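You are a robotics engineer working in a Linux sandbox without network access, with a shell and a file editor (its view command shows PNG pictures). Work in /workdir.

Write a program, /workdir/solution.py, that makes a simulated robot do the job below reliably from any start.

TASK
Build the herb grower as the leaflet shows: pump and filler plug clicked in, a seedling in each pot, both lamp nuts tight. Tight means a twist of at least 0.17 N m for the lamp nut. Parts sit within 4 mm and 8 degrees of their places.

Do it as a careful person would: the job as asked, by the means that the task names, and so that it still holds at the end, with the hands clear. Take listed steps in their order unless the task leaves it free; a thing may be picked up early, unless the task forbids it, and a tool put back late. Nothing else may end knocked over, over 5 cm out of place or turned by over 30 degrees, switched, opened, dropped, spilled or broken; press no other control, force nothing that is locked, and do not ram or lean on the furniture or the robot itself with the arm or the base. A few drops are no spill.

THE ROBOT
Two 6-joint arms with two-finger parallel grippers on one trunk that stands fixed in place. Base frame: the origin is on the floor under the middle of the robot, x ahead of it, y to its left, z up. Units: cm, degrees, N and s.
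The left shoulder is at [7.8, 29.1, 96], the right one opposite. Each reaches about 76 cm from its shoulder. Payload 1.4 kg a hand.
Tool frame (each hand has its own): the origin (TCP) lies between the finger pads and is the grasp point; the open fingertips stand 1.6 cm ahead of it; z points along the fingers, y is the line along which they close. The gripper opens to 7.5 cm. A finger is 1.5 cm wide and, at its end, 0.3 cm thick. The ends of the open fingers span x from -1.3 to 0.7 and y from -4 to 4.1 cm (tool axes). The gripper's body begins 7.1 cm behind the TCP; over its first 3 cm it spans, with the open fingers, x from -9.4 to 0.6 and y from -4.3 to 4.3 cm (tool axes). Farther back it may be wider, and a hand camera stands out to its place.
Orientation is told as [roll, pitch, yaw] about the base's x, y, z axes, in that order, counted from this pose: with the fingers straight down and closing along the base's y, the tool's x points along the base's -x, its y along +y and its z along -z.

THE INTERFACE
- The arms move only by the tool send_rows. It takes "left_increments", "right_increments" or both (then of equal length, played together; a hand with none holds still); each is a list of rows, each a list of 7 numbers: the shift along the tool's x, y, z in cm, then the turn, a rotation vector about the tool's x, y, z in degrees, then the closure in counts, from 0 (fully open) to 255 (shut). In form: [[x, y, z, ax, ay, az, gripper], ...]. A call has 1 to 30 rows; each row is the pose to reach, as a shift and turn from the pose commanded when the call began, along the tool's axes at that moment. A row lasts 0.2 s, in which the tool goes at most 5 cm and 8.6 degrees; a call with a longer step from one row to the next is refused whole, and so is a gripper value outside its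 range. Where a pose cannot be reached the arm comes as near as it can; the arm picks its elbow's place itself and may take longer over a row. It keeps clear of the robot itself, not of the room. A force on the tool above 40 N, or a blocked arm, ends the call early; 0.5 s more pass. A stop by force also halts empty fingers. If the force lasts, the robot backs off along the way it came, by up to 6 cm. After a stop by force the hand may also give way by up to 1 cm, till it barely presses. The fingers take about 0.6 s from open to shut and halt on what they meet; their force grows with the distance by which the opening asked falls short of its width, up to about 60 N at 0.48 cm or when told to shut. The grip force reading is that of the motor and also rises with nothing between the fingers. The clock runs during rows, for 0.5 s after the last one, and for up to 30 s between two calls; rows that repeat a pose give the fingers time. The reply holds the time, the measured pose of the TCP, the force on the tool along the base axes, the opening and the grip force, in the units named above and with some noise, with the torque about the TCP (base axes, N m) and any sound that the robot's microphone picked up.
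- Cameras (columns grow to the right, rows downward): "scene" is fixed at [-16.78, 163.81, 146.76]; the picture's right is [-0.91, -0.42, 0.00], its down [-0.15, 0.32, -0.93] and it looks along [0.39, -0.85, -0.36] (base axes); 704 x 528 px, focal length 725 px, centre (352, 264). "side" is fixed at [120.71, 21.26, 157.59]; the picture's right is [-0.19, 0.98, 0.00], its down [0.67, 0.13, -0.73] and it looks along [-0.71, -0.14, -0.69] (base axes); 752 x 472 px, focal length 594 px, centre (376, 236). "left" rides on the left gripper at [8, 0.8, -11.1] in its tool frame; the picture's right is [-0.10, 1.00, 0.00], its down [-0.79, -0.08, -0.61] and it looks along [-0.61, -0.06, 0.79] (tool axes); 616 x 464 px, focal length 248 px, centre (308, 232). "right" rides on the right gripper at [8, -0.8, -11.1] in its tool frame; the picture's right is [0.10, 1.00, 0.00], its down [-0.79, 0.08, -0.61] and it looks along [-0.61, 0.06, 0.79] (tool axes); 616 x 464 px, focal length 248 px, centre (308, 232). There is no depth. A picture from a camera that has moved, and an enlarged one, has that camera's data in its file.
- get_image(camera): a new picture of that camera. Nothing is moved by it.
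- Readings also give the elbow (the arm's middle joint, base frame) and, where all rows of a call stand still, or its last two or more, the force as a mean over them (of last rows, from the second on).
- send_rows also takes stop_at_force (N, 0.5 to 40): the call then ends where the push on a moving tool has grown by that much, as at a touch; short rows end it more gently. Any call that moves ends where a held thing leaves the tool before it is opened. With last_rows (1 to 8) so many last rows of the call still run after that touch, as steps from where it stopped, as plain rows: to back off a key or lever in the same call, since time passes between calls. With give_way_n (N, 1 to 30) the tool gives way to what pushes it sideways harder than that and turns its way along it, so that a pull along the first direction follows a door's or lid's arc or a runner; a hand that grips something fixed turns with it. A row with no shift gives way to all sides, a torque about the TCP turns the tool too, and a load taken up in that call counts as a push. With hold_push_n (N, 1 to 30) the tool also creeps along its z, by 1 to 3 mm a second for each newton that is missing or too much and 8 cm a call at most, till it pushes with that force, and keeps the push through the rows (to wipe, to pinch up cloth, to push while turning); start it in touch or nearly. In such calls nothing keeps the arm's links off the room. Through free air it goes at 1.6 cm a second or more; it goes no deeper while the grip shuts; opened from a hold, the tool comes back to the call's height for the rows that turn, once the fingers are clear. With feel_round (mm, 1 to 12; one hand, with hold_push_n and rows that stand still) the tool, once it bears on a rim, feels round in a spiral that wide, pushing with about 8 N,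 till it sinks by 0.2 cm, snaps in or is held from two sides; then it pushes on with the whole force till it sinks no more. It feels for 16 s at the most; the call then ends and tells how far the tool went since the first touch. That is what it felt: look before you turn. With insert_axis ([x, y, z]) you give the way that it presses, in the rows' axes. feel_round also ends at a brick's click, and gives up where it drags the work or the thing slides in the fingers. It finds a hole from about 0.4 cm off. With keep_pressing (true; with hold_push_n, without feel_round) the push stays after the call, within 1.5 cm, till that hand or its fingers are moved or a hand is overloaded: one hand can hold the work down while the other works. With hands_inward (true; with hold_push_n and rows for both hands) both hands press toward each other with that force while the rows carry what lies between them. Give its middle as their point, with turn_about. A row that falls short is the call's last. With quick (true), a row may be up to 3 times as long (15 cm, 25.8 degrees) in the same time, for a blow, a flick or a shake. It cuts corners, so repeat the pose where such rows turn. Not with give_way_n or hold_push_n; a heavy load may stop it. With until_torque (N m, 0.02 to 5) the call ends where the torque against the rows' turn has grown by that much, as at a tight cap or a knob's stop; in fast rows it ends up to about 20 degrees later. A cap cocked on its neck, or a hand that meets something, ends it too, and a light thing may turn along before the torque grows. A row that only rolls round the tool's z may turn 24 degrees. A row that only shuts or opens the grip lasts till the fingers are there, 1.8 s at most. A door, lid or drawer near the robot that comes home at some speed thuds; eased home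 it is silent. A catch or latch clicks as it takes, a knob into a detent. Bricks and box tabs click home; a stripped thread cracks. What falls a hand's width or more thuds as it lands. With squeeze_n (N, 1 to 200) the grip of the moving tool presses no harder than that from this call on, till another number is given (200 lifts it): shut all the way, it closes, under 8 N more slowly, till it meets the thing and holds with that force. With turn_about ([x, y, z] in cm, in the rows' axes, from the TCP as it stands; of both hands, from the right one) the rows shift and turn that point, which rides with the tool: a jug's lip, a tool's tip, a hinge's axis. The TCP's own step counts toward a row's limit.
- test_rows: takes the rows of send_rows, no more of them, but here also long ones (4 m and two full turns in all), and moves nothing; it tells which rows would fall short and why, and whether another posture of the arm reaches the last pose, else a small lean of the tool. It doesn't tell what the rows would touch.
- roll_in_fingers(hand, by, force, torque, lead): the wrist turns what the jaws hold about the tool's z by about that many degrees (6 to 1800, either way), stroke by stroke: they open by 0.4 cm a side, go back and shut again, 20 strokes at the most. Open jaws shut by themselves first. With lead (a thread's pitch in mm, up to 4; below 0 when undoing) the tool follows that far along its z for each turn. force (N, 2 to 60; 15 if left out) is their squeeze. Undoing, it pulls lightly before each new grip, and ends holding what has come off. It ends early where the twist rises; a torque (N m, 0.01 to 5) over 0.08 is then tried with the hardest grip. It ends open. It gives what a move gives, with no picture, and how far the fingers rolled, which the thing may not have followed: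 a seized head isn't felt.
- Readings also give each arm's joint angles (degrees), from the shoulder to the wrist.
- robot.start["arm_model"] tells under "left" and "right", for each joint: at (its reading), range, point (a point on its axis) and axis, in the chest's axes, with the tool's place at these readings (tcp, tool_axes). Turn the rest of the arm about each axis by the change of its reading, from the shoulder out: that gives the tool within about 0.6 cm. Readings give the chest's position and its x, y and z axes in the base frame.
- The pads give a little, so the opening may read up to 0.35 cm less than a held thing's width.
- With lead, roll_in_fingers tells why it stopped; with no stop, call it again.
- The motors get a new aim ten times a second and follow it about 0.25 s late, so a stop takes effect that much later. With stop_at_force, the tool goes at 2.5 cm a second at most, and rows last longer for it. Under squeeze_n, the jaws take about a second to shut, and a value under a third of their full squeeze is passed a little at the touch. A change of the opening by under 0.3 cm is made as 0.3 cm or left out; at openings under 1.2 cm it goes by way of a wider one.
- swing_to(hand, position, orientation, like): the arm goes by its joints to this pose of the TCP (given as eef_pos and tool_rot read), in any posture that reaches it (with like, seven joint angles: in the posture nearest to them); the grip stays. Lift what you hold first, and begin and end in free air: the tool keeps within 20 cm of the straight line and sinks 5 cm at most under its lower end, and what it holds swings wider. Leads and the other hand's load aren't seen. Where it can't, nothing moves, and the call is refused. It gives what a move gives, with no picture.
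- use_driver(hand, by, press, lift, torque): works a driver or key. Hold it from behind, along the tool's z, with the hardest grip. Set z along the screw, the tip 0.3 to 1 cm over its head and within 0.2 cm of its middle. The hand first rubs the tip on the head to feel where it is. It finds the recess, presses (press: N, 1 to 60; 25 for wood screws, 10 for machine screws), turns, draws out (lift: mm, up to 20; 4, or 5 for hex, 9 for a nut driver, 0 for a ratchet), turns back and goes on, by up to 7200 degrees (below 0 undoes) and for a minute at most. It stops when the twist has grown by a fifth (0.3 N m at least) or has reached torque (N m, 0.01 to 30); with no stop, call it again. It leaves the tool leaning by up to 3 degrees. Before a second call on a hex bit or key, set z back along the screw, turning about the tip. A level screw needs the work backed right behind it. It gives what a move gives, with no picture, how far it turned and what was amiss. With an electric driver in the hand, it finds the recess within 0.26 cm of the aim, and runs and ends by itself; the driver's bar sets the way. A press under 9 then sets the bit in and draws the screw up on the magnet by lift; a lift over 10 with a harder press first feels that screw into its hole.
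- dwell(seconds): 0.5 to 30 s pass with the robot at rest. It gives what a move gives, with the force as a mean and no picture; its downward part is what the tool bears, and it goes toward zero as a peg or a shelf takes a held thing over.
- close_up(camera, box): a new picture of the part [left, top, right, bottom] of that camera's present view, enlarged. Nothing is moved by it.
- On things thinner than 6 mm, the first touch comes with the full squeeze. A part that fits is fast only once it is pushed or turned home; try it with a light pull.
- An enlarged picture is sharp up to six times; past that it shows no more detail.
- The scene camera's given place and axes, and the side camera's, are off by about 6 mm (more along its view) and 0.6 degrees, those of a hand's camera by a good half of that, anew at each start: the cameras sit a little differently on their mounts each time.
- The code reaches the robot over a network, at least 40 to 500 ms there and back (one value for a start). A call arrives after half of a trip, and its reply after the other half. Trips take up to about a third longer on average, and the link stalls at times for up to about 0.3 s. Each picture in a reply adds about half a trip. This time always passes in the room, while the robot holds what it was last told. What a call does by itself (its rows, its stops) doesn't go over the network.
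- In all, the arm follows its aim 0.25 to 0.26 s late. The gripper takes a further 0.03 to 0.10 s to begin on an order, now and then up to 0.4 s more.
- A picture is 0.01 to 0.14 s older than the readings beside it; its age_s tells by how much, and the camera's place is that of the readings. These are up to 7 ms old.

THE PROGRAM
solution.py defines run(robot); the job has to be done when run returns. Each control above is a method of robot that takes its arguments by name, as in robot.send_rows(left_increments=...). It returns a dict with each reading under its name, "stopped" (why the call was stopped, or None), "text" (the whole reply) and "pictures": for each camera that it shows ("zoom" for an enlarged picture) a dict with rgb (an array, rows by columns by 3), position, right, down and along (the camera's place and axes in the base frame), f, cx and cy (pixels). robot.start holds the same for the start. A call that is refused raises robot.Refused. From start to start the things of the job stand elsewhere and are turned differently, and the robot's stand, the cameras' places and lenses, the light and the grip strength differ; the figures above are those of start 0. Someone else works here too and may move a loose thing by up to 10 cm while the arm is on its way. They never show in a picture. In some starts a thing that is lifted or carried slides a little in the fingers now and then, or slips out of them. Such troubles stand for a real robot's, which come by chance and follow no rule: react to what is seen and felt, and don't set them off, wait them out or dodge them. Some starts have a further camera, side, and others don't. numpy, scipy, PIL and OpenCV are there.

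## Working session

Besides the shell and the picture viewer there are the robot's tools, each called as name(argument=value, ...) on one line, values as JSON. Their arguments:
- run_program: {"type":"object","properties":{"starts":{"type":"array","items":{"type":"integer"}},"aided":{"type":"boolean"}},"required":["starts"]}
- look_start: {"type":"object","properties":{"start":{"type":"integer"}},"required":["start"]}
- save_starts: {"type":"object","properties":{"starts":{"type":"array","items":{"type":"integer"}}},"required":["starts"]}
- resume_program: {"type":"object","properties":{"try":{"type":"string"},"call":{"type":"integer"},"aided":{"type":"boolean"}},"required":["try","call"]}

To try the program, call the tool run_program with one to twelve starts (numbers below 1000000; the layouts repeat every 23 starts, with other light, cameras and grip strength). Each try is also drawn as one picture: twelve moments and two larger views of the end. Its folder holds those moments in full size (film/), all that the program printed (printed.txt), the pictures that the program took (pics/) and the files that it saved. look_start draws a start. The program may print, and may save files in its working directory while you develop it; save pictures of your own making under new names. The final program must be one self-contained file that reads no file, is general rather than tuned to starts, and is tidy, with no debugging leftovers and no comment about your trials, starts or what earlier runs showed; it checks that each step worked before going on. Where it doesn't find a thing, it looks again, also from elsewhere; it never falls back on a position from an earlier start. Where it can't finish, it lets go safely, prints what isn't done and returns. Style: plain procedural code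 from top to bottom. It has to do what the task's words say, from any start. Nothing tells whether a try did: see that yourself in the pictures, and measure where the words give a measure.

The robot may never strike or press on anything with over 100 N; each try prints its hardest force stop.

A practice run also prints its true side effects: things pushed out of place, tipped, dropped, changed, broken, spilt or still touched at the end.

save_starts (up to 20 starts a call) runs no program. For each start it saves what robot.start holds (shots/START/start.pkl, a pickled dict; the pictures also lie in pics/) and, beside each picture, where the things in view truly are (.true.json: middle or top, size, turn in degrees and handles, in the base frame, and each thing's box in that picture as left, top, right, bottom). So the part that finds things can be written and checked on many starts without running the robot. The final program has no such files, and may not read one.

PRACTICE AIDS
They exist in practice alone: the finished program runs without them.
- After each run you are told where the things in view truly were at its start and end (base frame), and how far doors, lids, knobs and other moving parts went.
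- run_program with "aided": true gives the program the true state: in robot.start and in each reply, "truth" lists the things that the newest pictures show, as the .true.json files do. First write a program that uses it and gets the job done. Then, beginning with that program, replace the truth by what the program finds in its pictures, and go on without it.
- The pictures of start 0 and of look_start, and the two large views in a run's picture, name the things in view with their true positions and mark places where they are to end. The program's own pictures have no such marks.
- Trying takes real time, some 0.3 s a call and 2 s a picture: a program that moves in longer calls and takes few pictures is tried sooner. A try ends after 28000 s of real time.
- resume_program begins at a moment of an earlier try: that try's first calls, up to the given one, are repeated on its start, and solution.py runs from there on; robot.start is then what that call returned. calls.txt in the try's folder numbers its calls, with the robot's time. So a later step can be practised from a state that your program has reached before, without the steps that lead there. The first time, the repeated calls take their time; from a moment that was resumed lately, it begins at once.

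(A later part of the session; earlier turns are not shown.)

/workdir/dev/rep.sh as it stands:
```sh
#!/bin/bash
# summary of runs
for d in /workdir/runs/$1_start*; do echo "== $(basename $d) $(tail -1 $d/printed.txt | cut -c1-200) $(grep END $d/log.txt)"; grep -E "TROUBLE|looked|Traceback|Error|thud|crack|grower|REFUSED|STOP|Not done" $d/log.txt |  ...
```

run_program(starts=[22,26,29,39,40,41,36,24,38,44,23,25], aided=true)

```text
start 22: the program ran to its end; ended at 1484 s after 840 calls; force stops 0; side effects: none; picture: runs/050_start22/film.png
truly, at the start (base frame, cm): grower tank middle [52.0, 7.5, 77.9], turned -90.0 degrees; pot deck middle [64.5, 34.5, 76.4], turned -90.0 degrees; grow pot middle [54.5, 53.9, 76.1], turned 82.0 degrees; seedling plug middle [42.2, -39.4, 77.3], turned 179.0 degrees; grow pot middle [54.0, 38.0, 77.0], turned -90.0 degrees; seedling plug middle [58.3, -33.4, 78.2], turned -72.0 degrees; grow pot middle [54.0, 30.0, 77.0], turned -90.0 degrees; seedling plug middle [62.4, -40.2, 77.3], turned -97.0 degrees; grow pot middle [42.4, 28.9, 77.0], turned -61.0 degrees; seedling plug middle [34.0, -29.7, 75.5], turned 92.0 degrees; lamp post middle [60.6, -22.5, 76.4], turned -90.0 degrees; lamp post middle [60.6, -29.0, 76.4], turned -90.0 degrees; lamp bar middle [66.8, 0.0, 75.7], turned -90.0 degrees; water pump middle [35.0, 38.0, 75.3], turned -100.0 degrees; filler plug middle [42.6, 35.8, 75.8], turned -82.0 degrees; lamp nut middle [56.6, -18.0, 75.5], turned -13.0 degrees
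truly, at the end (base frame, cm): grower tank middle [51.8, 7.6, 77.9], turned -90.0 degrees; pot deck middle [51.7, 7.7, 81.7], turned -90.0 degrees; grow pot middle [51.5, 18.2, 80.2], turned -13.0 degrees; seedling plug middle [51.4, 18.2, 81.8], turned 174.0 degrees; grow pot middle [51.7, 12.9, 80.2], turned -78.0 degrees; seedling plug middle [51.6, 12.9, 81.8], turned -54.0 degrees; grow pot middle [51.7, 2.4, 80.2], turned -176.0 degrees; seedling plug middle [51.8, -2.9, 81.8], turned -27.0 degrees; grow pot middle [51.8, -2.9, 80.2], turned -137.0 degrees; seedling plug middle [51.7, 2.4, 81.8], turned -111.0 degrees; lamp post middle [51.7, 22.8, 85.9], turned -94.0 degrees; lamp post middle [51.9, -7.6, 85.9], turned -94.0 degrees; lamp bar middle [51.8, 7.5, 93.1], turned -90.0 degrees; water pump middle [51.8, 7.6, 77.9], turned 39.0 degrees; filler plug middle [51.7, 7.7, 83.6], turned -99.0 degrees; lamp nut middle [51.9, -7.6, 94.2], turned 31.0 degrees
real 2913 s, cpu 348 s, 313 MB

start 26: the program ran to its end; ended at 1439 s after 782 calls; force stops 0; side effects: none; picture: runs/050_start26/film.png
truly, at the start (base frame, cm): grower tank middle [57.0, 2.5, 77.9], turned -90.0 degrees; pot deck middle [69.5, 29.5, 76.4], turned -90.0 degrees; grow pot middle [49.2, 43.7, 77.0], turned -73.0 degrees; seedling plug middle [55.8, -41.2, 77.3], turned 77.0 degrees; grow pot middle [54.2, 33.5, 77.0], turned 63.0 degrees; seedling plug middle [42.4, -20.9, 77.3], turned 88.0 degrees; grow pot middle [46.9, 13.7, 77.0], turned -118.0 degrees; seedling plug middle [45.4, -37.4, 78.2], turned -164.0 degrees; grow pot middle [47.5, -2.0, 77.0], turned -55.0 degrees; seedling plug middle [53.2, -47.7, 77.3], turned 45.0 degrees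; lamp post middle [65.6, -27.5, 76.4], turned -90.0 degrees; lamp post middle [65.6, -34.0, 76.4], turned -90.0 degrees; lamp bar middle [71.8, -5.0, 75.7], turned -90.0 degrees; water pump middle [51.8, 50.5, 75.3], turned -66.0 degrees; filler plug middle [42.9, 39.5, 75.0], turned -6.0 degrees; lamp nut middle [43.2, -28.5, 75.1], turned 55.0 degrees
truly, at the end (base frame, cm): grower tank middle [57.0, 2.5, 77.9], turned -90.0 degrees; pot deck middle [56.9, 2.4, 81.7], turned -90.0 degrees; grow pot middle [56.9, 7.6, 80.2], turned -169.0 degrees; seedling plug middle [57.0, -8.3, 81.8], turned 96.0 degrees; grow pot middle [57.0, 13.1, 80.2], turned 62.0 degrees; seedling plug middle [57.0, 13.1, 81.8], turned 98.0 degrees; grow pot middle [56.9, -2.8, 80.2], turned -134.0 degrees; seedling plug middle [56.8, 7.7, 81.8], turned -72.0 degrees; grow pot middle [57.0, -8.2, 80.2], turned 27.0 degrees; seedling plug middle [57.0, -2.7, 81.8], turned 112.0 degrees; lamp post middle [57.0, 17.7, 85.9], turned -95.0 degrees; lamp post middle [57.0, -12.7, 85.9], turned -94.0 degrees; lamp bar middle [56.9, 2.6, 93.1], turned -90.0 degrees; water pump middle [57.0, 2.5, 77.9], turned -173.0 degrees; filler plug middle [56.9, 2.4, 83.6], turned -26.0 degrees; lamp nut middle [57.0, -12.7, 94.2], turned 58.0 degrees
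real 2881 s, cpu 321 s, 617 MB

start 29: the program ran to its end; ended at 1507 s after 841 calls; force stops 0; side effects: none; picture: runs/050_start29/film.png
truly, at the start (base frame, cm): grower tank middle [51.9, 2.3, 77.9], turned -89.0 degrees; pot deck middle [64.5, 34.5, 76.4], turned -90.0 degrees; grow pot middle [40.3, 43.4, 77.0], turned -166.0 degrees; seedling plug middle [37.2, -24.5, 77.3], turned -128.0 degrees; grow pot middle [52.5, 36.2, 77.0], turned -166.0 degrees; seedling plug middle [36.5, -18.4, 77.3], turned 75.0 degrees; grow pot middle [39.3, 13.8, 77.0], turned -116.0 degrees; seedling plug middle [41.3, -41.3, 77.3], turned -69.0 degrees; grow pot middle [37.1, 22.1, 76.1], turned 105.0 degrees; seedling plug middle [37.2, -35.5, 77.3], turned -168.0 degrees; lamp post middle [60.6, -22.5, 76.4], turned -90.0 degrees; lamp post middle [60.6, -29.0, 76.4], turned -90.0 degrees; lamp bar middle [66.8, 0.0, 75.7], turned -90.0 degrees; water pump middle [51.6, 55.4, 75.3], turned 9.0 degrees; filler plug middle [44.3, 36.3, 75.8], turned -113.0 degrees; lamp nut middle [48.9, -43.3, 74.6], turned 21.0 degrees
truly, at the end (base frame, cm): grower tank middle [51.9, 2.3, 77.9], turned -89.0 degrees; pot deck middle [51.9, 2.3, 81.7], turned -89.0 degrees; grow pot middle [52.1, -2.8, 80.2], turned 93.0 degrees; seedling plug middle [52.2, -8.3, 81.8], turned -37.0 degrees; grow pot middle [51.8, 7.5, 80.2], turned 111.0 degrees; seedling plug middle [51.7, 12.9, 81.8], turned 105.0 degrees; grow pot middle [52.2, -8.3, 80.2], turned -130.0 degrees; seedling plug middle [51.9, 7.5, 81.8], turned -89.0 degrees; grow pot middle [51.6, 12.9, 80.2], turned -48.0 degrees; seedling plug middle [52.1, -2.8, 81.8], turned -178.0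 degrees; lamp post middle [51.5, 17.5, 85.9], turned -93.0 degrees; lamp post middle [52.3, -12.9, 85.9], turned -94.0 degrees; lamp bar middle [51.9, 2.4, 93.1], turned -88.0 degrees; water pump middle [51.9, 2.3, 77.9], turned -6.0 degrees; filler plug middle [51.9, 2.3, 83.6], turned 163.0 degrees; lamp nut middle [51.5, 17.5, 94.2], turned -38.0 degrees
real 3023 s, cpu 343 s, 526 MB

start 39: the program ran to its end; ended at 1586 s after 868 calls; force stops 0; side effects: none; picture: runs/050_start39/film.png
truly, at the start (base frame, cm): grower tank middle [52.0, 17.5, 77.9], turned -90.0 degrees; pot deck middle [64.5, 44.5, 76.4], turned -90.0 degrees; grow pot middle [44.0, 63.6, 75.8], turned -33.0 degrees; seedling plug middle [54.8, -33.8, 77.3], turned -48.0 degrees; grow pot middle [34.3, 48.0, 75.8], turned -99.0 degrees; seedling plug middle [36.6, -20.8, 77.3], turned -38.0 degrees; grow pot middle [42.6, 33.8, 77.0], turned 52.0 degrees; seedling plug middle [60.4, -3.4, 78.2], turned -30.0 degrees; grow pot middle [34.6, 25.9, 75.8], turned -54.0 degrees; seedling plug middle [45.3, -30.1, 77.3], turned -153.0 degrees; lamp post middle [60.6, -12.5, 76.4], turned -90.0 degrees; lamp post middle [60.6, -19.0, 76.4], turned -90.0 degrees; lamp bar middle [66.8, 10.0, 75.7], turned -90.0 degrees; water pump middle [50.8, 59.0, 76.2], turned 28.0 degrees; filler plug middle [49.4, 47.9, 75.8], turned 133.0 degrees; lamp nut middle [42.0, -15.6, 75.5], turned -95.0 degrees
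truly, at the end (base frame, cm): grower tank middle [52.0, 17.5, 77.9], turned -90.0 degrees; pot deck middle [52.0, 17.4, 81.7], turned -90.0 degrees; grow pot middle [51.9, 22.6, 80.2], turned -136.0 degrees; seedling plug middle [51.8, 6.9, 81.8], turned 32.0 degrees; grow pot middle [52.0, 12.3, 80.2], turned 135.0 degrees; seedling plug middle [51.9, 28.2, 81.8], turned -4.0 degrees; grow pot middle [51.9, 6.8, 80.2], turned 166.0 degrees; seedling plug middle [51.9, 22.5, 81.8], turned -9.0 degrees; grow pot middle [51.9, 28.1, 80.2], turned 15.0 degrees; seedling plug middle [52.1, 12.3, 81.8], turned -70.0 degrees; lamp post middle [52.0, 32.7, 85.9], turned -95.0 degrees; lamp post middle [52.0, 2.3, 85.9], turned -95.0 degrees; lamp bar middle [52.0, 17.4, 93.1], turned -90.0 degrees; water pump middle [52.0, 17.5, 77.9], turned -105.0 degrees; filler plug middle [52.0, 17.4, 83.6], turned -62.0 degrees; lamp nut middle [52.0, 2.3, 94.2], turned -41.0 degrees
real 3099 s, cpu 325 s, 516 MB

start 40: the program ran to its end; ended at 1839 s after 817 calls; force stops 0; side effects: none; picture: runs/050_start40/film.png
truly, at the start (base frame, cm): grower tank middle [52.0, 7.5, 77.9], turned -90.0 degrees; pot deck middle [64.5, 34.5, 76.4], turned -90.0 degrees; grow pot middle [47.8, 56.4, 76.1], turned -29.0 degrees; seedling plug middle [64.3, -34.2, 78.2], turned -150.0 degrees; grow pot middle [52.1, 41.4, 77.0], turned -86.0 degrees; seedling plug middle [40.0, -24.6, 78.2], turned 41.0 degrees; grow pot middle [41.5, 21.8, 77.0], turned -49.0 degrees; seedling plug middle [57.3, -12.7, 78.2], turned -17.0 degrees; grow pot middle [54.5, 30.5, 77.0], turned 54.0 degrees; seedling plug middle [42.6, -42.8, 77.3], turned -17.0 degrees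; lamp post middle [60.6, -22.5, 76.4], turned -90.0 degrees; lamp post middle [60.6, -29.0, 76.4], turned -90.0 degrees; lamp bar middle [66.8, 0.0, 75.7], turned -90.0 degrees; water pump middle [44.0, 44.3, 76.2], turned -107.0 degrees; filler plug middle [38.1, 42.1, 75.3], turned 100.0 degrees; lamp nut middle [51.5, -35.2, 75.2], turned -116.0 degrees
truly, at the end (base frame, cm): grower tank middle [52.0, 7.5, 77.9], turned -90.0 degrees; pot deck middle [51.9, 7.4, 81.7], turned -90.0 degrees; grow pot middle [51.9, 17.9, 80.2], turned -38.0 degrees; seedling plug middle [52.0, -3.3, 81.8], turned -131.0 degrees; grow pot middle [51.9, 2.2, 80.2], turned -157.0 degrees; seedling plug middle [52.1, 17.9, 81.8], turned 56.0 degrees; grow pot middle [52.0, -3.3, 80.2], turned -138.0 degrees; seedling plug middle [51.8, 2.1, 81.8], turned -49.0 degrees; grow pot middle [51.9, 12.5, 80.2], turned -29.0 degrees; seedling plug middle [52.0, 12.5, 81.8], turned -39.0 degrees; lamp post middle [52.0, -7.7, 85.9], turned -95.0 degrees; lamp post middle [52.0, 22.7, 85.9], turned -95.0 degrees; lamp bar middle [52.0, 7.5, 93.1], turned -90.0 degrees; water pump middle [52.0, 7.5, 77.9], turned 179.0 degrees; filler plug middle [51.9, 7.4, 83.6], turned -29.0 degrees; lamp nut middle [52.0, -7.7, 94.2], turned 8.0 degrees
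real 3616 s, cpu 518 s, 328 MB

start 41: the program ran to its end; ended at 1641 s after 855 calls; force stops 0; side effects: none; picture: runs/050_start41/film.png
truly, at the start (base frame, cm): grower tank middle [52.0, 12.5, 77.9], turned -90.0 degrees; pot deck middle [64.5, 39.5, 76.4], turned -90.0 degrees; grow pot middle [43.6, 60.9, 76.1], turned 38.0 degrees; seedling plug middle [49.7, -29.3, 78.2], turned 156.0 degrees; grow pot middle [54.0, 43.0, 77.0], turned -90.0 degrees; seedling plug middle [42.9, -21.4, 78.2], turned 84.0 degrees; grow pot middle [54.0, 35.0, 77.0], turned -90.0 degrees; seedling plug middle [54.0, -39.2, 77.3], turned 57.0 degrees; grow pot middle [41.0, 23.7, 77.0], turned 45.0 degrees; seedling plug middle [66.5, -31.4, 77.3], turned -50.0 degrees; lamp post middle [60.6, -17.5, 76.4], turned -90.0 degrees; lamp post middle [60.6, -24.0, 76.4], turned -90.0 degrees; lamp bar middle [66.8, 5.0, 75.7], turned -90.0 degrees; water pump middle [52.2, 59.8, 75.3], turned 161.0 degrees; filler plug middle [37.9, 44.1, 75.0], turned 53.0 degrees; lamp nut middle [37.1, -20.1, 74.6], turned -26.0 degrees
truly, at the end (base frame, cm): grower tank middle [52.0, 12.5, 77.9], turned -90.0 degrees; pot deck middle [51.9, 12.4, 81.7], turned -90.0 degrees; grow pot middle [52.0, 17.5, 80.2], turned 23.0 degrees; seedling plug middle [51.9, 17.5, 81.8], turned -90.0 degrees; grow pot middle [52.0, 23.0, 80.2], turned 1.0 degrees; seedling plug middle [52.1, 23.0, 81.8], turned 89.0 degrees; grow pot middle [51.9, 7.2, 80.2], turned 177.0 degrees; seedling plug middle [51.8, 7.2, 81.8], turned 85.0 degrees; grow pot middle [52.0, 1.7, 80.2], turned -35.0 degrees; seedling plug middle [52.1, 1.7, 81.8], turned 23.0 degrees; lamp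 post middle [52.1, 27.7, 85.9], turned -95.0 degrees; lamp post middle [51.9, -2.7, 85.9], turned -95.0 degrees; lamp bar middle [52.0, 12.4, 93.1], turned -91.0 degrees; water pump middle [52.0, 12.5, 77.9], turned -179.0 degrees; filler plug middle [51.9, 12.4, 83.6], turned -173.0 degrees; lamp nut middle [52.1, 27.7, 94.2], turned -9.0 degrees
real 3520 s, cpu 343 s, 509 MB

start 36: the program ran to its end; ended at 1527 s after 784 calls; force stops 0; side effects: none; picture: runs/050_start36/film.png
truly, at the start (base frame, cm): grower tank middle [52.0, 12.5, 77.9], turned -90.0 degrees; pot deck middle [64.5, 39.5, 76.4], turned -90.0 degrees; grow pot middle [51.7, 53.8, 77.0], turned 113.0 degrees; seedling plug middle [39.2, -19.2, 78.2], turned -7.0 degrees; grow pot middle [54.1, 40.2, 77.0], turned -60.0 degrees; seedling plug middle [52.7, -37.3, 77.3], turned -141.0 degrees; grow pot middle [36.9, 23.3, 76.1], turned 99.0 degrees; seedling plug middle [66.1, -31.0, 77.3], turned -164.0 degrees; grow pot middle [37.0, 34.7, 76.1], turned -74.0 degrees; seedling plug middle [39.2, -26.2, 78.2], turned -109.0 degrees; lamp post middle [60.6, -17.5, 76.4], turned -90.0 degrees; lamp post middle [60.6, -24.0, 76.4], turned -90.0 degrees; lamp bar middle [66.8, 5.0, 75.7], turned -90.0 degrees; water pump middle [40.9, 56.7, 75.6], turned 112.0 degrees; filler plug middle [38.1, 47.4, 75.3], turned -59.0 degrees; lamp nut middle [39.7, -11.2, 75.5], turned 141.0 degrees
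truly, at the end (base frame, cm): grower tank middle [52.0, 12.5, 77.9], turned -90.0 degrees; pot deck middle [51.9, 12.5, 81.7], turned -90.0 degrees; grow pot middle [52.0, 23.1, 80.2], turned 16.0 degrees; seedling plug middle [52.0, 23.2, 81.8], turned -8.0 degrees; grow pot middle [51.9, 17.7, 80.2], turned -73.0 degrees; seedling plug middle [51.8, 7.1, 81.8], turned -70.0 degrees; grow pot middle [51.9, 1.9, 80.2], turned 111.0 degrees; seedling plug middle [51.9, 1.9, 81.8], turned -123.0 degrees; grow pot middle [51.8, 7.2, 80.2], turned -169.0 degrees; seedling plug middle [51.9, 17.6, 81.8], turned -70.0 degrees; lamp post middle [52.0, 27.7, 85.9], turned -95.0 degrees; lamp post middle [52.0, -2.7, 85.9], turned -95.0 degrees; lamp bar middle [52.0, 12.4, 93.1], turned -90.0 degrees; water pump middle [52.0, 12.5, 77.9], turned 80.0 degrees; filler plug middle [51.9, 12.5, 83.6], turned 180.0 degrees; lamp nut middle [52.0, 27.7, 94.2], turned -131.0 degrees
real 2897 s, cpu 321 s, 343 MB

start 24: the program ran to its end; ended at 1455 s after 801 calls; force stops 0; side effects: none; picture: runs/050_start24/film.png
truly, at the start (base frame, cm): grower tank middle [52.0, 7.5, 77.9], turned -90.0 degrees; pot deck middle [64.5, 34.5, 76.4], turned -90.0 degrees; grow pot middle [40.5, 56.1, 76.1], turned 127.0 degrees; seedling plug middle [60.1, -34.4, 78.2], turned 38.0 degrees; grow pot middle [35.4, 42.0, 75.8], turned -111.0 degrees; seedling plug middle [41.7, -43.4, 77.3], turned -145.0 degrees; grow pot middle [35.0, 19.2, 75.8], turned -141.0 degrees; seedling plug middle [37.9, -19.4, 77.3], turned 71.0 degrees; grow pot middle [39.2, 30.0, 77.0], turned -12.0 degrees; seedling plug middle [40.5, -33.5, 78.2], turned 25.0 degrees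; lamp post middle [60.6, -22.5, 76.4], turned -90.0 degrees; lamp post middle [60.6, -29.0, 76.4], turned -90.0 degrees; lamp bar middle [66.8, 0.0, 75.7], turned -90.0 degrees; water pump middle [59.4, 57.7, 75.3], turned 11.0 degrees; filler plug middle [50.2, 42.5, 75.8], turned 123.0 degrees; lamp nut middle [55.7, -17.3, 75.5], turned -85.0 degrees
truly, at the end (base frame, cm): grower tank middle [52.0, 7.5, 77.9], turned -90.0 degrees; pot deck middle [51.9, 7.4, 81.7], turned -90.0 degrees; grow pot middle [51.9, 2.1, 80.2], turned 37.0 degrees; seedling plug middle [52.0, -3.1, 81.8], turned 118.0 degrees; grow pot middle [51.9, 17.9, 80.2], turned -36.0 degrees; seedling plug middle [51.8, 2.0, 81.8], turned -132.0 degrees; grow pot middle [51.9, 12.7, 80.2], turned -72.0 degrees; seedling plug middle [51.9, 17.8, 81.8], turned 67.0 degrees; grow pot middle [51.9, -3.1, 80.2], turned -13.0 degrees; seedling plug middle [51.8, 12.7, 81.8], turned 16.0 degrees; lamp post middle [52.0, 22.7, 85.9], turned -95.0 degrees; lamp post middle [52.0, -7.7, 85.9], turned -95.0 degrees; lamp bar middle [52.0, 7.5, 93.1], turned -90.0 degrees; water pump middle [52.0, 7.5, 77.9], turned 24.0 degrees; filler plug middle [51.9, 7.4, 83.6], turned 60.0 degrees; lamp nut middle [52.0, -7.7, 94.2], turned -73.0 degrees
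real 2841 s, cpu 313 s, 510 MB

start 38: the program ran to its end; ended at 1525 s after 802 calls; force stops 0; side effects: none; picture: runs/050_start38/film.png
truly, at the start (base frame, cm): grower tank middle [52.0, 7.5, 77.9], turned -90.0 degrees; pot deck middle [64.5, 34.5, 76.4], turned -90.0 degrees; grow pot middle [39.8, 43.1, 77.0], turned -147.0 degrees; seedling plug middle [50.1, -18.7, 78.2], turned 10.0 degrees; grow pot middle [52.1, 35.6, 77.0], turned 82.0 degrees; seedling plug middle [63.7, -38.2, 77.3], turned 18.0 degrees; grow pot middle [36.3, 22.7, 76.1], turned 169.0 degrees; seedling plug middle [41.2, -26.8, 78.2], turned -150.0 degrees; grow pot middle [55.2, 27.5, 77.0], turned 90.0 degrees; seedling plug middle [50.5, -42.3, 77.3], turned -144.0 degrees; lamp post middle [60.6, -22.5, 76.4], turned -90.0 degrees; lamp post middle [60.6, -29.0, 76.4], turned -90.0 degrees; lamp bar middle [66.8, 0.0, 75.7], turned -90.0 degrees; water pump middle [45.5, 51.9, 75.3], turned 69.0 degrees; filler plug middle [40.0, 34.8, 75.8], turned 33.0 degrees; lamp nut middle [57.2, -37.8, 74.6], turned 57.0 degrees
truly, at the end (base frame, cm): grower tank middle [52.0, 7.5, 77.9], turned -90.0 degrees; pot deck middle [51.9, 7.4, 81.7], turned -90.0 degrees; grow pot middle [51.9, -3.2, 80.2], turned 143.0 degrees; seedling plug middle [51.9, 18.0, 81.8], turned 5.0 degrees; grow pot middle [51.9, 17.9, 80.2], turned 76.0 degrees; seedling plug middle [52.0, -3.2, 81.8], turned 102.0 degrees; grow pot middle [51.9, 2.2, 80.2], turned 167.0 degrees; seedling plug middle [51.9, 12.5, 81.8], turned -66.0 degrees; grow pot middle [51.9, 12.6, 80.2], turned 76.0 degrees; seedling plug middle [52.0, 2.1, 81.8], turned -64.0 degrees; lamp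 post middle [52.0, -7.7, 85.9], turned -95.0 degrees; lamp post middle [52.0, 22.7, 85.9], turned -95.0 degrees; lamp bar middle [52.0, 7.6, 93.1], turned -90.0 degrees; water pump middle [52.0, 7.5, 77.9], turned 96.0 degrees; filler plug middle [51.9, 7.4, 83.6], turned -75.0 degrees; lamp nut middle [52.0, -7.7, 94.2], turned 142.0 degrees
real 2993 s, cpu 353 s, 347 MB

start 44: the program ran to its end; ended at 1794 s after 893 calls; force stops 0; side effects: none; picture: runs/050_start44/film.png
truly, at the start (base frame, cm): grower tank middle [47.0, 42.5, 77.9], turned -90.0 degrees; pot deck middle [59.5, 69.5, 76.4], turned -90.0 degrees; grow pot middle [41.9, 83.6, 77.0], turned 142.0 degrees; seedling plug middle [35.4, 16.6, 78.2], turned 0.0 degrees; grow pot middle [44.5, 74.6, 77.0], turned -119.0 degrees; seedling plug middle [56.6, 22.2, 78.2], turned 79.0 degrees; grow pot middle [35.6, 47.0, 77.0], turned 27.0 degrees; seedling plug middle [51.5, -4.5, 75.5], turned 173.0 degrees; grow pot middle [35.0, 55.0, 77.0], turned -79.0 degrees; seedling plug middle [59.2, 2.2, 78.2], turned -175.0 degrees; lamp post middle [55.6, 12.5, 76.4], turned -90.0 degrees; lamp post middle [55.6, 6.0, 76.4], turned -90.0 degrees; lamp bar middle [61.8, 35.0, 75.7], turned -90.0 degrees; water pump middle [35.2, 81.2, 76.2], turned 73.0 degrees; filler plug middle [32.9, 71.5, 75.0], turned 128.0 degrees; lamp nut middle [38.4, -6.2, 74.6], turned -56.0 degrees
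truly, at the end (base frame, cm): grower tank middle [47.0, 42.5, 77.9], turned -90.0 degrees; pot deck middle [47.0, 42.6, 81.7], turned -90.0 degrees; grow pot middle [47.2, 53.2, 80.2], turned 128.0 degrees; seedling plug middle [47.3, 53.3, 81.8], turned -30.0 degrees; grow pot middle [47.1, 47.7, 80.2], turned 120.0 degrees; seedling plug middle [47.1, 47.6, 81.8], turned 146.0 degrees; grow pot middle [47.0, 32.0, 80.2], turned 27.0 degrees; seedling plug middle [46.9, 32.0, 81.8], turned -56.0 degrees; grow pot middle [47.0, 37.4, 80.2], turned -156.0 degrees; seedling plug middle [47.0, 37.6, 81.8], turned 156.0 degrees; lamp post middle [47.0, 57.7, 85.9], turned -95.0 degrees; lamp post middle [47.0, 27.3, 85.9], turned -95.0 degrees; lamp bar middle [47.1, 42.6, 93.1], turned 90.0 degrees; water pump middle [47.0, 42.5, 77.9], turned -61.0 degrees; filler plug middle [47.0, 42.6, 83.6], turned -168.0 degrees; lamp nut middle [47.0, 27.3, 94.2], turned -30.0 degrees
real 3509 s, cpu 385 s, 324 MB

start 23: the program ran to its end; ended at 995 s after 590 calls; force stops 0; side effects: hg lamp is still touched; picture: runs/050_start23/film.png
truly, at the start (base frame, cm): grower tank middle [52.0, 12.5, 77.9], turned -90.0 degrees; pot deck middle [64.5, 39.5, 76.4], turned -90.0 degrees; grow pot middle [42.3, 58.2, 75.8], turned 177.0 degrees; seedling plug middle [41.0, -22.0, 78.2], turned -85.0 degrees; grow pot middle [54.0, 43.0, 77.0], turned -90.0 degrees; seedling plug middle [46.2, -14.8, 78.2], turned -53.0 degrees; grow pot middle [43.6, 36.9, 77.0], turned -158.0 degrees; seedling plug middle [37.6, -27.7, 77.3], turned -103.0 degrees; grow pot middle [42.2, 14.3, 77.0], turned -91.0 degrees; seedling plug middle [66.8, -31.1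, 77.3], turned -44.0 degrees; lamp post middle [60.6, -17.5, 76.4], turned -90.0 degrees; lamp post middle [60.6, -24.0, 76.4], turned -90.0 degrees; lamp bar middle [66.8, 5.0, 75.7], turned -90.0 degrees; water pump middle [48.1, 51.5, 76.2], turned -147.0 degrees; filler plug middle [37.0, 44.8, 74.9], turned 141.0 degrees; lamp nut middle [57.6, -10.5, 75.5], turned -115.0 degrees
truly, at the end (base frame, cm): grower tank middle [52.0, 12.5, 77.9], turned -90.0 degrees; pot deck middle [52.0, 12.5, 81.7], turned -90.0 degrees; grow pot middle [52.0, 23.1, 80.2], turned 81.0 degrees; seedling plug middle [51.8, 17.8, 81.8], turned -85.0 degrees; grow pot middle [51.9, 17.7, 80.2], turned -165.0 degrees; seedling plug middle [52.1, 23.1, 81.8], turned 9.0 degrees; grow pot middle [52.0, 1.9, 80.2], turned -158.0 degrees; seedling plug middle [51.9, 7.3, 81.8], turned -17.0 degrees; grow pot middle [52.0, 7.2, 80.2], turned -93.0 degrees; seedling plug middle [52.1, 2.0, 81.8], turned -25.0 degrees; lamp post middle [61.2, -2.7, 78.2], turned -90.0 degrees; lamp post middle [51.9, 27.7, 85.9], turned -90.0 degrees; lamp bar middle [36.7, -29.6, 108.3], turned -121.0 degrees; water pump middle [52.0, 12.5, 77.9], turned 88.0 degrees; filler plug middle [52.0, 12.5, 83.6], turned -166.0 degrees; lamp nut middle [41.2, -35.6, 74.6], turned -64.0 degrees
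real 2158 s, cpu 321 s, 312 MB

start 25: the program ran to its end; ended at 1316 s after 753 calls; force stops 0; side effects: none; picture: runs/050_start25/film.png
truly, at the start (base frame, cm): grower tank middle [52.0, 7.5, 77.9], turned -90.0 degrees; pot deck middle [64.5, 34.5, 76.4], turned -90.0 degrees; grow pot middle [53.4, 56.2, 76.1], turned -54.0 degrees; seedling plug middle [36.3, -25.8, 77.3], turned 5.0 degrees; grow pot middle [53.4, 36.1, 77.0], turned -131.0 degrees; seedling plug middle [56.6, -43.6, 77.3], turned -40.0 degrees; grow pot middle [42.6, 13.3, 77.0], turned -62.0 degrees; seedling plug middle [40.9, -39.6, 75.5], turned 135.0 degrees; grow pot middle [40.3, 29.7, 77.0], turned 133.0 degrees; seedling plug middle [50.8, -44.8, 77.3], turned -175.0 degrees; lamp post middle [60.6, -22.5, 76.4], turned -90.0 degrees; lamp post middle [60.6, -29.0, 76.4], turned -90.0 degrees; lamp bar middle [66.8, 0.0, 75.7], turned -90.0 degrees; water pump middle [44.5, 52.2, 75.3], turned 72.0 degrees; filler plug middle [44.2, 40.3, 75.8], turned -68.0 degrees; lamp nut middle [49.7, -29.0, 75.5], turned -50.0 degrees
truly, at the end (base frame, cm): grower tank middle [52.0, 7.5, 77.9], turned -90.0 degrees; pot deck middle [52.0, 7.4, 81.7], turned -90.0 degrees; grow pot middle [52.1, 18.0, 80.2], turned -123.0 degrees; seedling plug middle [51.9, 12.6, 81.8], turned -8.0 degrees; grow pot middle [51.9, 12.6, 80.2], turned -52.0 degrees; seedling plug middle [52.0, -3.2, 81.8], turned 52.0 degrees; grow pot middle [52.0, 2.2, 80.2], turned -76.0 degrees; seedling plug middle [52.2, 17.9, 81.8], turned -112.0 degrees; grow pot middle [52.0, -3.2, 80.2], turned 60.0 degrees; seedling plug middle [52.0, 2.1, 81.8], turned -113.0 degrees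; lamp post middle [52.0, 22.7, 85.9], turned -95.0 degrees; lamp post middle [52.0, -7.7, 85.9], turned -95.0 degrees; lamp bar middle [52.0, 7.4, 93.1], turned -90.0 degrees; water pump middle [52.0, 7.5, 77.9], turned -6.0 degrees; filler plug middle [52.0, 7.4, 83.6], turned -141.0 degrees; lamp nut middle [52.0, -7.7, 94.2], turned -5.0 degrees
real 2687 s, cpu 282 s, 509 MB
```

```bash
cd /workdir && dev/rep.sh 050 200 12 2>&1 | head -200
```

```text
== 050_start22 real 2913 s, cpu 348 s, 313 MB [838 1483s] END 0
[183 319s] TROUBLE the fingers missed the plug
[194 332s] looked 4 missing [] plug err [ 0.06 -0.05 -0.09] tilt 0.0/0
    STOP stopped in row 1 (right hand): the held thing left the tool; the commanded pose is now the measured one
    STOP stopped in row 1 (right hand): the held thing left the tool; the commanded pose is now the measured one
    STOP stopped in row 6 (right hand): the held thing left the tool; the commanded pose is now the measured one
[493 820s] TROUBLE stopped in row 6 (right hand): the held thing left the tool; the commanded pose is now the measured one
[506 837s] looked 4 missing [] post err [-0.05  0.06 -0.1 ] tilt 90.0/90
[592 996s] TROUBLE the bar doesn't sit on its seat
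== 050_start23 real 2158 s, cpu 321 s, 312 MB [588 994s] END 3
[541 902s] TROUBLE the bar doesn't sit on its seat
[558 933s] TROUBLE the tank isn't where it was
[562 938s] TROUBLE the bar can't be put down
[573 960s] TROUBLE the post doesn't sit on its seat
[577 967s] TROUBLE the bar can't be put down
[580 972s] TROUBLE the bar can't be put down
[583 978s] TROUBLE the bar can't be put down
[586 983s] TROUBLE the bar can't be put down
Not done: post, bar, nut, because the bar can't be put down.
== 050_start24 real 2841 s, cpu 313 s, 510 MB [799 1454s] END 0
[243 441s] TROUBLE the fingers missed the pot
[253 456s] looked 4 missing [] pot err [-0.07 -0.02 -0.06] tilt 0.0/0
== 050_start25 real 2687 s, cpu 282 s, 509 MB [751 1315s] END 0
    STOP stopped in row 1 (right hand): the held thing left the tool; the commanded pose is now the measured one
== 050_start26 real 2881 s, cpu 321 s, 617 MB [780 1438s] END 0
== 050_start29 real 3023 s, cpu 343 s, 526 MB [839 1506s] END 0
    STOP stopped in row 1 (left hand): the held thing left the tool; the commanded pose is now the measured one
    STOP stopped in row 1 (right hand): the held thing left the tool; the commanded pose is now the measured one
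[556 933s] TROUBLE the bar doesn't sit on its seat
== 050_start36 real 2897 s, cpu 321 s, 343 MB [782 1526s] END 0
    STOP stopped in row 1 (left hand): the held thing left the tool; the commanded pose is now the measured one
[544 1011s] TROUBLE the bar doesn't sit on its seat
== 050_start38 real 2993 s, cpu 353 s, 347 MB [800 1524s] END 0
    STOP stopped in row 1 (right hand): the held thing left the tool; the commanded pose is now the measured one
[547 1008s] TROUBLE the bar doesn't sit on its seat
[577 1058s] TROUBLE the post isn't where it was
[581 1064s] TROUBLE the bar can't be put down
== 050_start39 real 3099 s, cpu 325 s, 516 MB [866 1585s] END 0
    STOP stopped in row 6 (left hand): the held thing left the tool; the commanded pose is now the measured one
[255 467s] TROUBLE stopped in row 6 (left hand): the held thing left the tool; the commanded pose is now the measured one
[268 486s] looked 4 missing [] pot err [ 0.02 -0.12  0.05] tilt 84.2/82
    STOP stopped in row 1 (left hand): the held thing left the tool; the commanded pose is now the measured one
[573 990s] TROUBLE the post isn't where it was
[590 1015s] TROUBLE the post isn't where it was
[653 1120s] TROUBLE the nut can't be put there as it is held
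[657 1125s] TROUBLE the nut can't be put there as it is held
== 050_start40 real 3616 s, cpu 518 s, 328 MB [815 1838s] END 0
    STOP stopped in row 6 (left hand): the held thing left the tool; the commanded pose is now the measured one
[89 212s] TROUBLE stopped in row 6 (left hand): the held thing left the tool; the commanded pose is now the measured one
[102 236s] looked 4 missing [] pump err [-0.16 -0.06  0.08] tilt 92.0/92
[369 780s] TROUBLE the pot isn't where it was
[377 795s] grower 2003 [51.95  7.36] 1974 [51.85  7.06] 1963 [51.85  7.06] 1961 [51.85  7.06] 1959 [51.86  7.06] 1954 [51.85  7.05] 1946 [51.85  7.05] 1946 [51.85  7.07] 1939 [51.85  7.05] 1932 [51.85
    STOP stopped in row 1 (right hand): the held thing left the tool; the commanded pose is now the measured one
[570 1247s] TROUBLE the bar doesn't sit on its seat
    STOP stopped in row 10 (left hand): the held thing left the tool; the commanded pose is now the measured one
[690 1541s] TROUBLE stopped in row 10 (left hand): the held thing left the tool; the commanded pose is now the measured one
== 050_start41 real 3520 s, cpu 343 s, 509 MB [853 1640s] END 0
    STOP stopped in row 1 (left hand): the held thing left the tool; the commanded pose is now the measured one
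    STOP stopped in row 1 (right hand): the held thing left the tool; the commanded pose is now the measured one
[532 951s] TROUBLE the bar doesn't sit on its seat
    STOP stopped in row 10 (right hand): the held thing left the tool; the commanded pose is now the measured one
[783 1483s] TROUBLE stopped in row 10 (right hand): the held thing left the tool; the commanded pose is now the measured one
== 050_start44 real 3509 s, cpu 385 s, 324 MB [891 1793s] END 0
    STOP stopped in row 1 (left hand): the held thing left the tool; the commanded pose is now the measured one
[543 1053s] TROUBLE the bar doesn't sit on its seat
[637 1253s] TROUBLE the bar doesn't go into its seat
```

```bash
cd /workdir && wc -l src/*.py && cat src/job.py
```

```text
   178 src/arms.py
   130 src/calib.py
   190 src/find.py
   123 src/fit.py
   125 src/geo.py
   135 src/ground.py
    44 src/hand.py
   208 src/job.py
   140 src/kin.py
    32 src/parts.py
   325 src/plan.py
   301 src/seat.py
    81 src/see.py
   387 src/skills.py
    19 src/survey.py
  2418 total


# ---------------------------------------------------------------- getting to know the table

def find_ground(views):
    points = calibrate(views)
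    note(JOB["reply"])
    table = find_table(views, points)
    JOB["scene"] = of_kind("trunk") + [table, find_board(points, table)]
    learn_gains(views, JOB["wood"], WOOD_RGB, 35)
    JOB["scene"] += find_fittings(views)


def look_at(spot, toward=UP):
    """A view of a spot from about a direction, in a list that is empty if there is none to be had."""
    hand = nearer_hand(spot)
    park(other_of(hand))
    return [take(hand)] if aim(hand, spot, 23, toward) else []


def sweep(count):
    """Views of spots that zigzag along the mat."""
    spots = [(x, 8 * (-1) ** i - 3, JOB["mat"] + 5) for i, x in enumerate(np.linspace(-46, 46, count))]
    return [view for spot in apply(of_kind("mat")[0]["T"], spots) for view in look_at(spot)]


def get_to_know():
    """Learn the arms' faults and find everything, by a look round and then closer looks all over the mat."""
    views = survey()
    find_ground(views)
    JOB["scene"].append(dict(of_kind("mat")[0], kind="unknown", shape=shape(solid(block(60, 25, JOB["mat"], JOB["mat"] + 7)))))
    views += sweep(14)
    find_ground(views)
    find_parts(views)
    if missing(COUNTS):
        views += sweep(11)
        find_parts(views)
    if missing(["tank"]):
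        raise Trouble("the tank can't be found")
    of_kind("tank")[0].update(seat=pose(), fast=True)
    for hand in HANDS:
        face_tank(hand)
        park(hand)
    say('found', *['\n   %s m%.2f w%.2f %d %s' % (b["kind"], b["match"], b["weakest"], b["square"], truly(b, JOB["robot"].start.get("truth"))) for b in of_kind(*COUNTS)])  # DEV


def circle(place):
    """Views from several sides of the table under a place, and of the place itself if it is high above it."""
    spots = [np.r_[place[:2], JOB["mat"] + 5]] * 4 + [place] * 2 * int(place[2] > JOB["mat"] + 12)
    return [view for i, spot in enumerate(spots) for view in look_at(spot, 1.8 * UP + turn([0, 0, 90 * i + 35 * JOB["attempt"]])[0])]


def look_for(kind):
    """Look for a missing part: round the place where it was lost, which the arms keep clear of, then all over the mat."""
    wanted, views = len(missing([kind])), []
    lost = JOB["lost"].get(kind, *of_kind("tank"))
    ghost = dict(kind="unknown", shape=lost["shape"], T=lost["T"])
    for wider in (False, True):
        if len(missing([kind])) == wanted:
            JOB["scene"].append(ghost)
            try:
                views += sweep(9 + JOB["attempt"] % 4) if wider else circle(middle_of(lost))
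            finally:
                forget(ghost)
            find_parts(views)
        if len(missing([kind])) == wanted:
            find_fallen(views, kind, middle_of(lost))
    say('looked', len(views), 'missing', missing(COUNTS), JOB["scene"][-1]["kind"], truly(JOB["scene"][-1]))  # DEV
    if all("seat" in body for body in of_kind(kind)):
        raise Trouble("the %s can't be found" % kind)


def find_grower(tank):
    """Find the grower after it has been moved, by fitting it from many poses round its last one."""
    for hand in HANDS:
        park(hand)
    last, results, views = tank["T"], [], look(JOB["lenses"], corners_of(tank), 13)
    for x, y, yaw in itertools.product(range(-8, 9, 4), range(-8, 9, 4), (-20, 0, 20)):
        tank["T"] = last @ pose([x, y, 0], turn(yaw * UP))
        refit(views, [whole_grower(20)], (3, 1.8, 1, 0.5, 0.25), True)
        results.append((sum(body["seen"] * body["weakest"] for body in grower()), tank["T"]))
    say('grower', *['%d %s' % (r[0], r[1][:2, 3]) for r in sorted(results, key=lambda r: -r[0])[:12]])  # DEV
    tank["T"] = max(results, key=lambda result: result[0])[1]
    refit(views, [whole_grower()])
    if has_moved():
        tank["T"] = last
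        whole_grower()
        raise Trouble("the tank can't be found")
    for hand in HANDS:
        face_tank(hand)


def watch_grower():
    """See that the grower stands where it did, and that no part has come off it."""
    tank = of_kind("tank")[0]
    views = look(HANDS, np.vstack([corners_of(body) for body in grower()]), 3)
    track_grower(views)
    refit(views, [whole_grower()], (0.3, 0.15))
    say('WATCH', *['%s %d %.2f %.2f |' % (b["kind"], b["seen"], b["match"], b["weakest"]) for b in grower()])  # DEV
    if has_moved():
        find_grower(tank)
        return
    for body in [body for body in grower() if is_gone(body) and "fast" not in body]:
        check_seat(body, tank, body["seat"])


# ---------------------------------------------------------------- the job

# The leaflet's steps: the part, the part that takes it, its places along that part, its height on it and how it is put.
STEPS = (("pump", "tank", (0,), 0.77, snap_in), ("deck", "tank", (0,), 5.3, insert), ("plug", "deck", (0,), 2.47, snap_in),
         ("pot", "deck", POT_HOLES, -2.15, drop_in), ("seedling", "pot", (0,), 0.33, drop_in),
         ("post", "tank", SOCKETS, 2.4, insert), ("bar", "tank", (0,), 17.35, hang_bar), ("nut", "post", (0,), 16.23, start_nut))


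def part_on(kind, host, seat):
    """The part that has been put on a seat, or an empty one."""
    return next((body for body in of_kind(kind) if "seat" in body and gap(body["T"], host["T"] @ seat)[0] < 2), {})


def is_done(body):
    """Whether a part is on its seat and, if it is a nut, tight."""
    return "seat" in body and (body["kind"] != "nut" or "fast" in body)


def steps_left():
    """What is still to be done on the parts that are in place, in order. Of like seats, the farthest from their parts come first."""
    steps = []
    for kind, host_kind, places, height, put in STEPS:
        source = np.mean([middle_of(body) for body in of_kind(kind, "tank")], axis=0)
        seats = [(host, pose([x, 0, height])) for host in of_kind(host_kind) if "seat" in host for x in places]
        seats.sort(key=lambda pair: -math.dist((pair[0]["T"] @ pair[1])[:3, 3], source))
        steps += [(kind, host, seat, put) for host, seat in seats if not is_done(part_on(kind, host, seat))]
    return steps


def recover():
    """Take stock after a trouble and draw the hands back."""
    for hand, arm in ARMS.items():
        if arm["load"]:
            ask("dwell", seconds=1)
            if not grips(hand, arm["load"]["kind"]):
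                lose(arm["load"])
                let_go(hand, 0, False)
        if room_at(hand, arm["true"], arm["width"], world_for(hand), carried_by(hand)) < 2.5:
            lift(hand, 4)


def empty_hands(kept_kind=None):
    for hand, arm in ARMS.items():
        if arm["load"] and arm["load"]["kind"] != kept_kind:
            set_down_anywhere(hand)


def seat_part(kind, host, seat, put):
    """Fetch a part, put it on its seat and check it there. One that is still held is set down and taken anew every other time."""
    empty_hands(kind if JOB["attempt"] % 2 else None)
    hand = next((hand for hand in HANDS if ARMS[hand]["load"]), None)
    if not hand:
        if missing([kind]):
            look_for(kind)
            for body in of_kind(kind) if kind not in ("pump", "plug", "nut") else ():
                if "seat" not in body and gap(body["T"], host["T"] @ seat)[0] < 0.6 and body["T"][2, 2] > 0.98:
                    return check_seat(body, host, seat)
        if kind == "post":
            clear_site(host)
        hand = bring(kind, host["T"] @ (leaning(host, seat) if kind == "bar" else seat))
    keep('holding ' + kind)  # DEV
    JOB["tries"][hand] += 1
    return check_seat(ARMS[hand]["load"], host, put(hand, host, seat))


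def build():
    """Go through the steps, trying again after whatever goes wrong."""
    for _ in range(60):
        try:
            keep('STEP')  # DEV
            if JOB["attempt"]:
                recover()
            watch_grower()
            if not steps_left():
                return
            kind, host, seat, put = steps_left()[0]
            body = part_on(kind, host, seat) or seat_part(kind, host, seat, put)
            if kind == "nut":
                screw_down(body, host, seat)
            begin_step()
        except (Trouble, JOB["robot"].Refused) as trouble:
            say('TROUBLE', trouble)  # DEV
            print("Trouble:", trouble)
            JOB["attempt"] += 1
            if JOB["attempt"] == 8:
                raise
    raise Trouble("parts keep coming off")


def run(robot):
    resumed(robot)  # DEV
    begin(robot)
    try:
        get_to_know()
        build()
    except (Trouble, robot.Refused) as trouble:
        undone = [kind for kind, *_ in STEPS if sum(map(is_done, of_kind(kind))) < COUNTS[kind]]
        print("Not done: %s, because %s." % (", ".join(undone), trouble))
    for action, *arguments in ((recover,), (empty_hands,), (park, "left"), (park, "right")):
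        with contextlib.suppress(Trouble, robot.Refused):
            action(*arguments)
    say('END', len(steps_left())); final_truth()  # DEV
```

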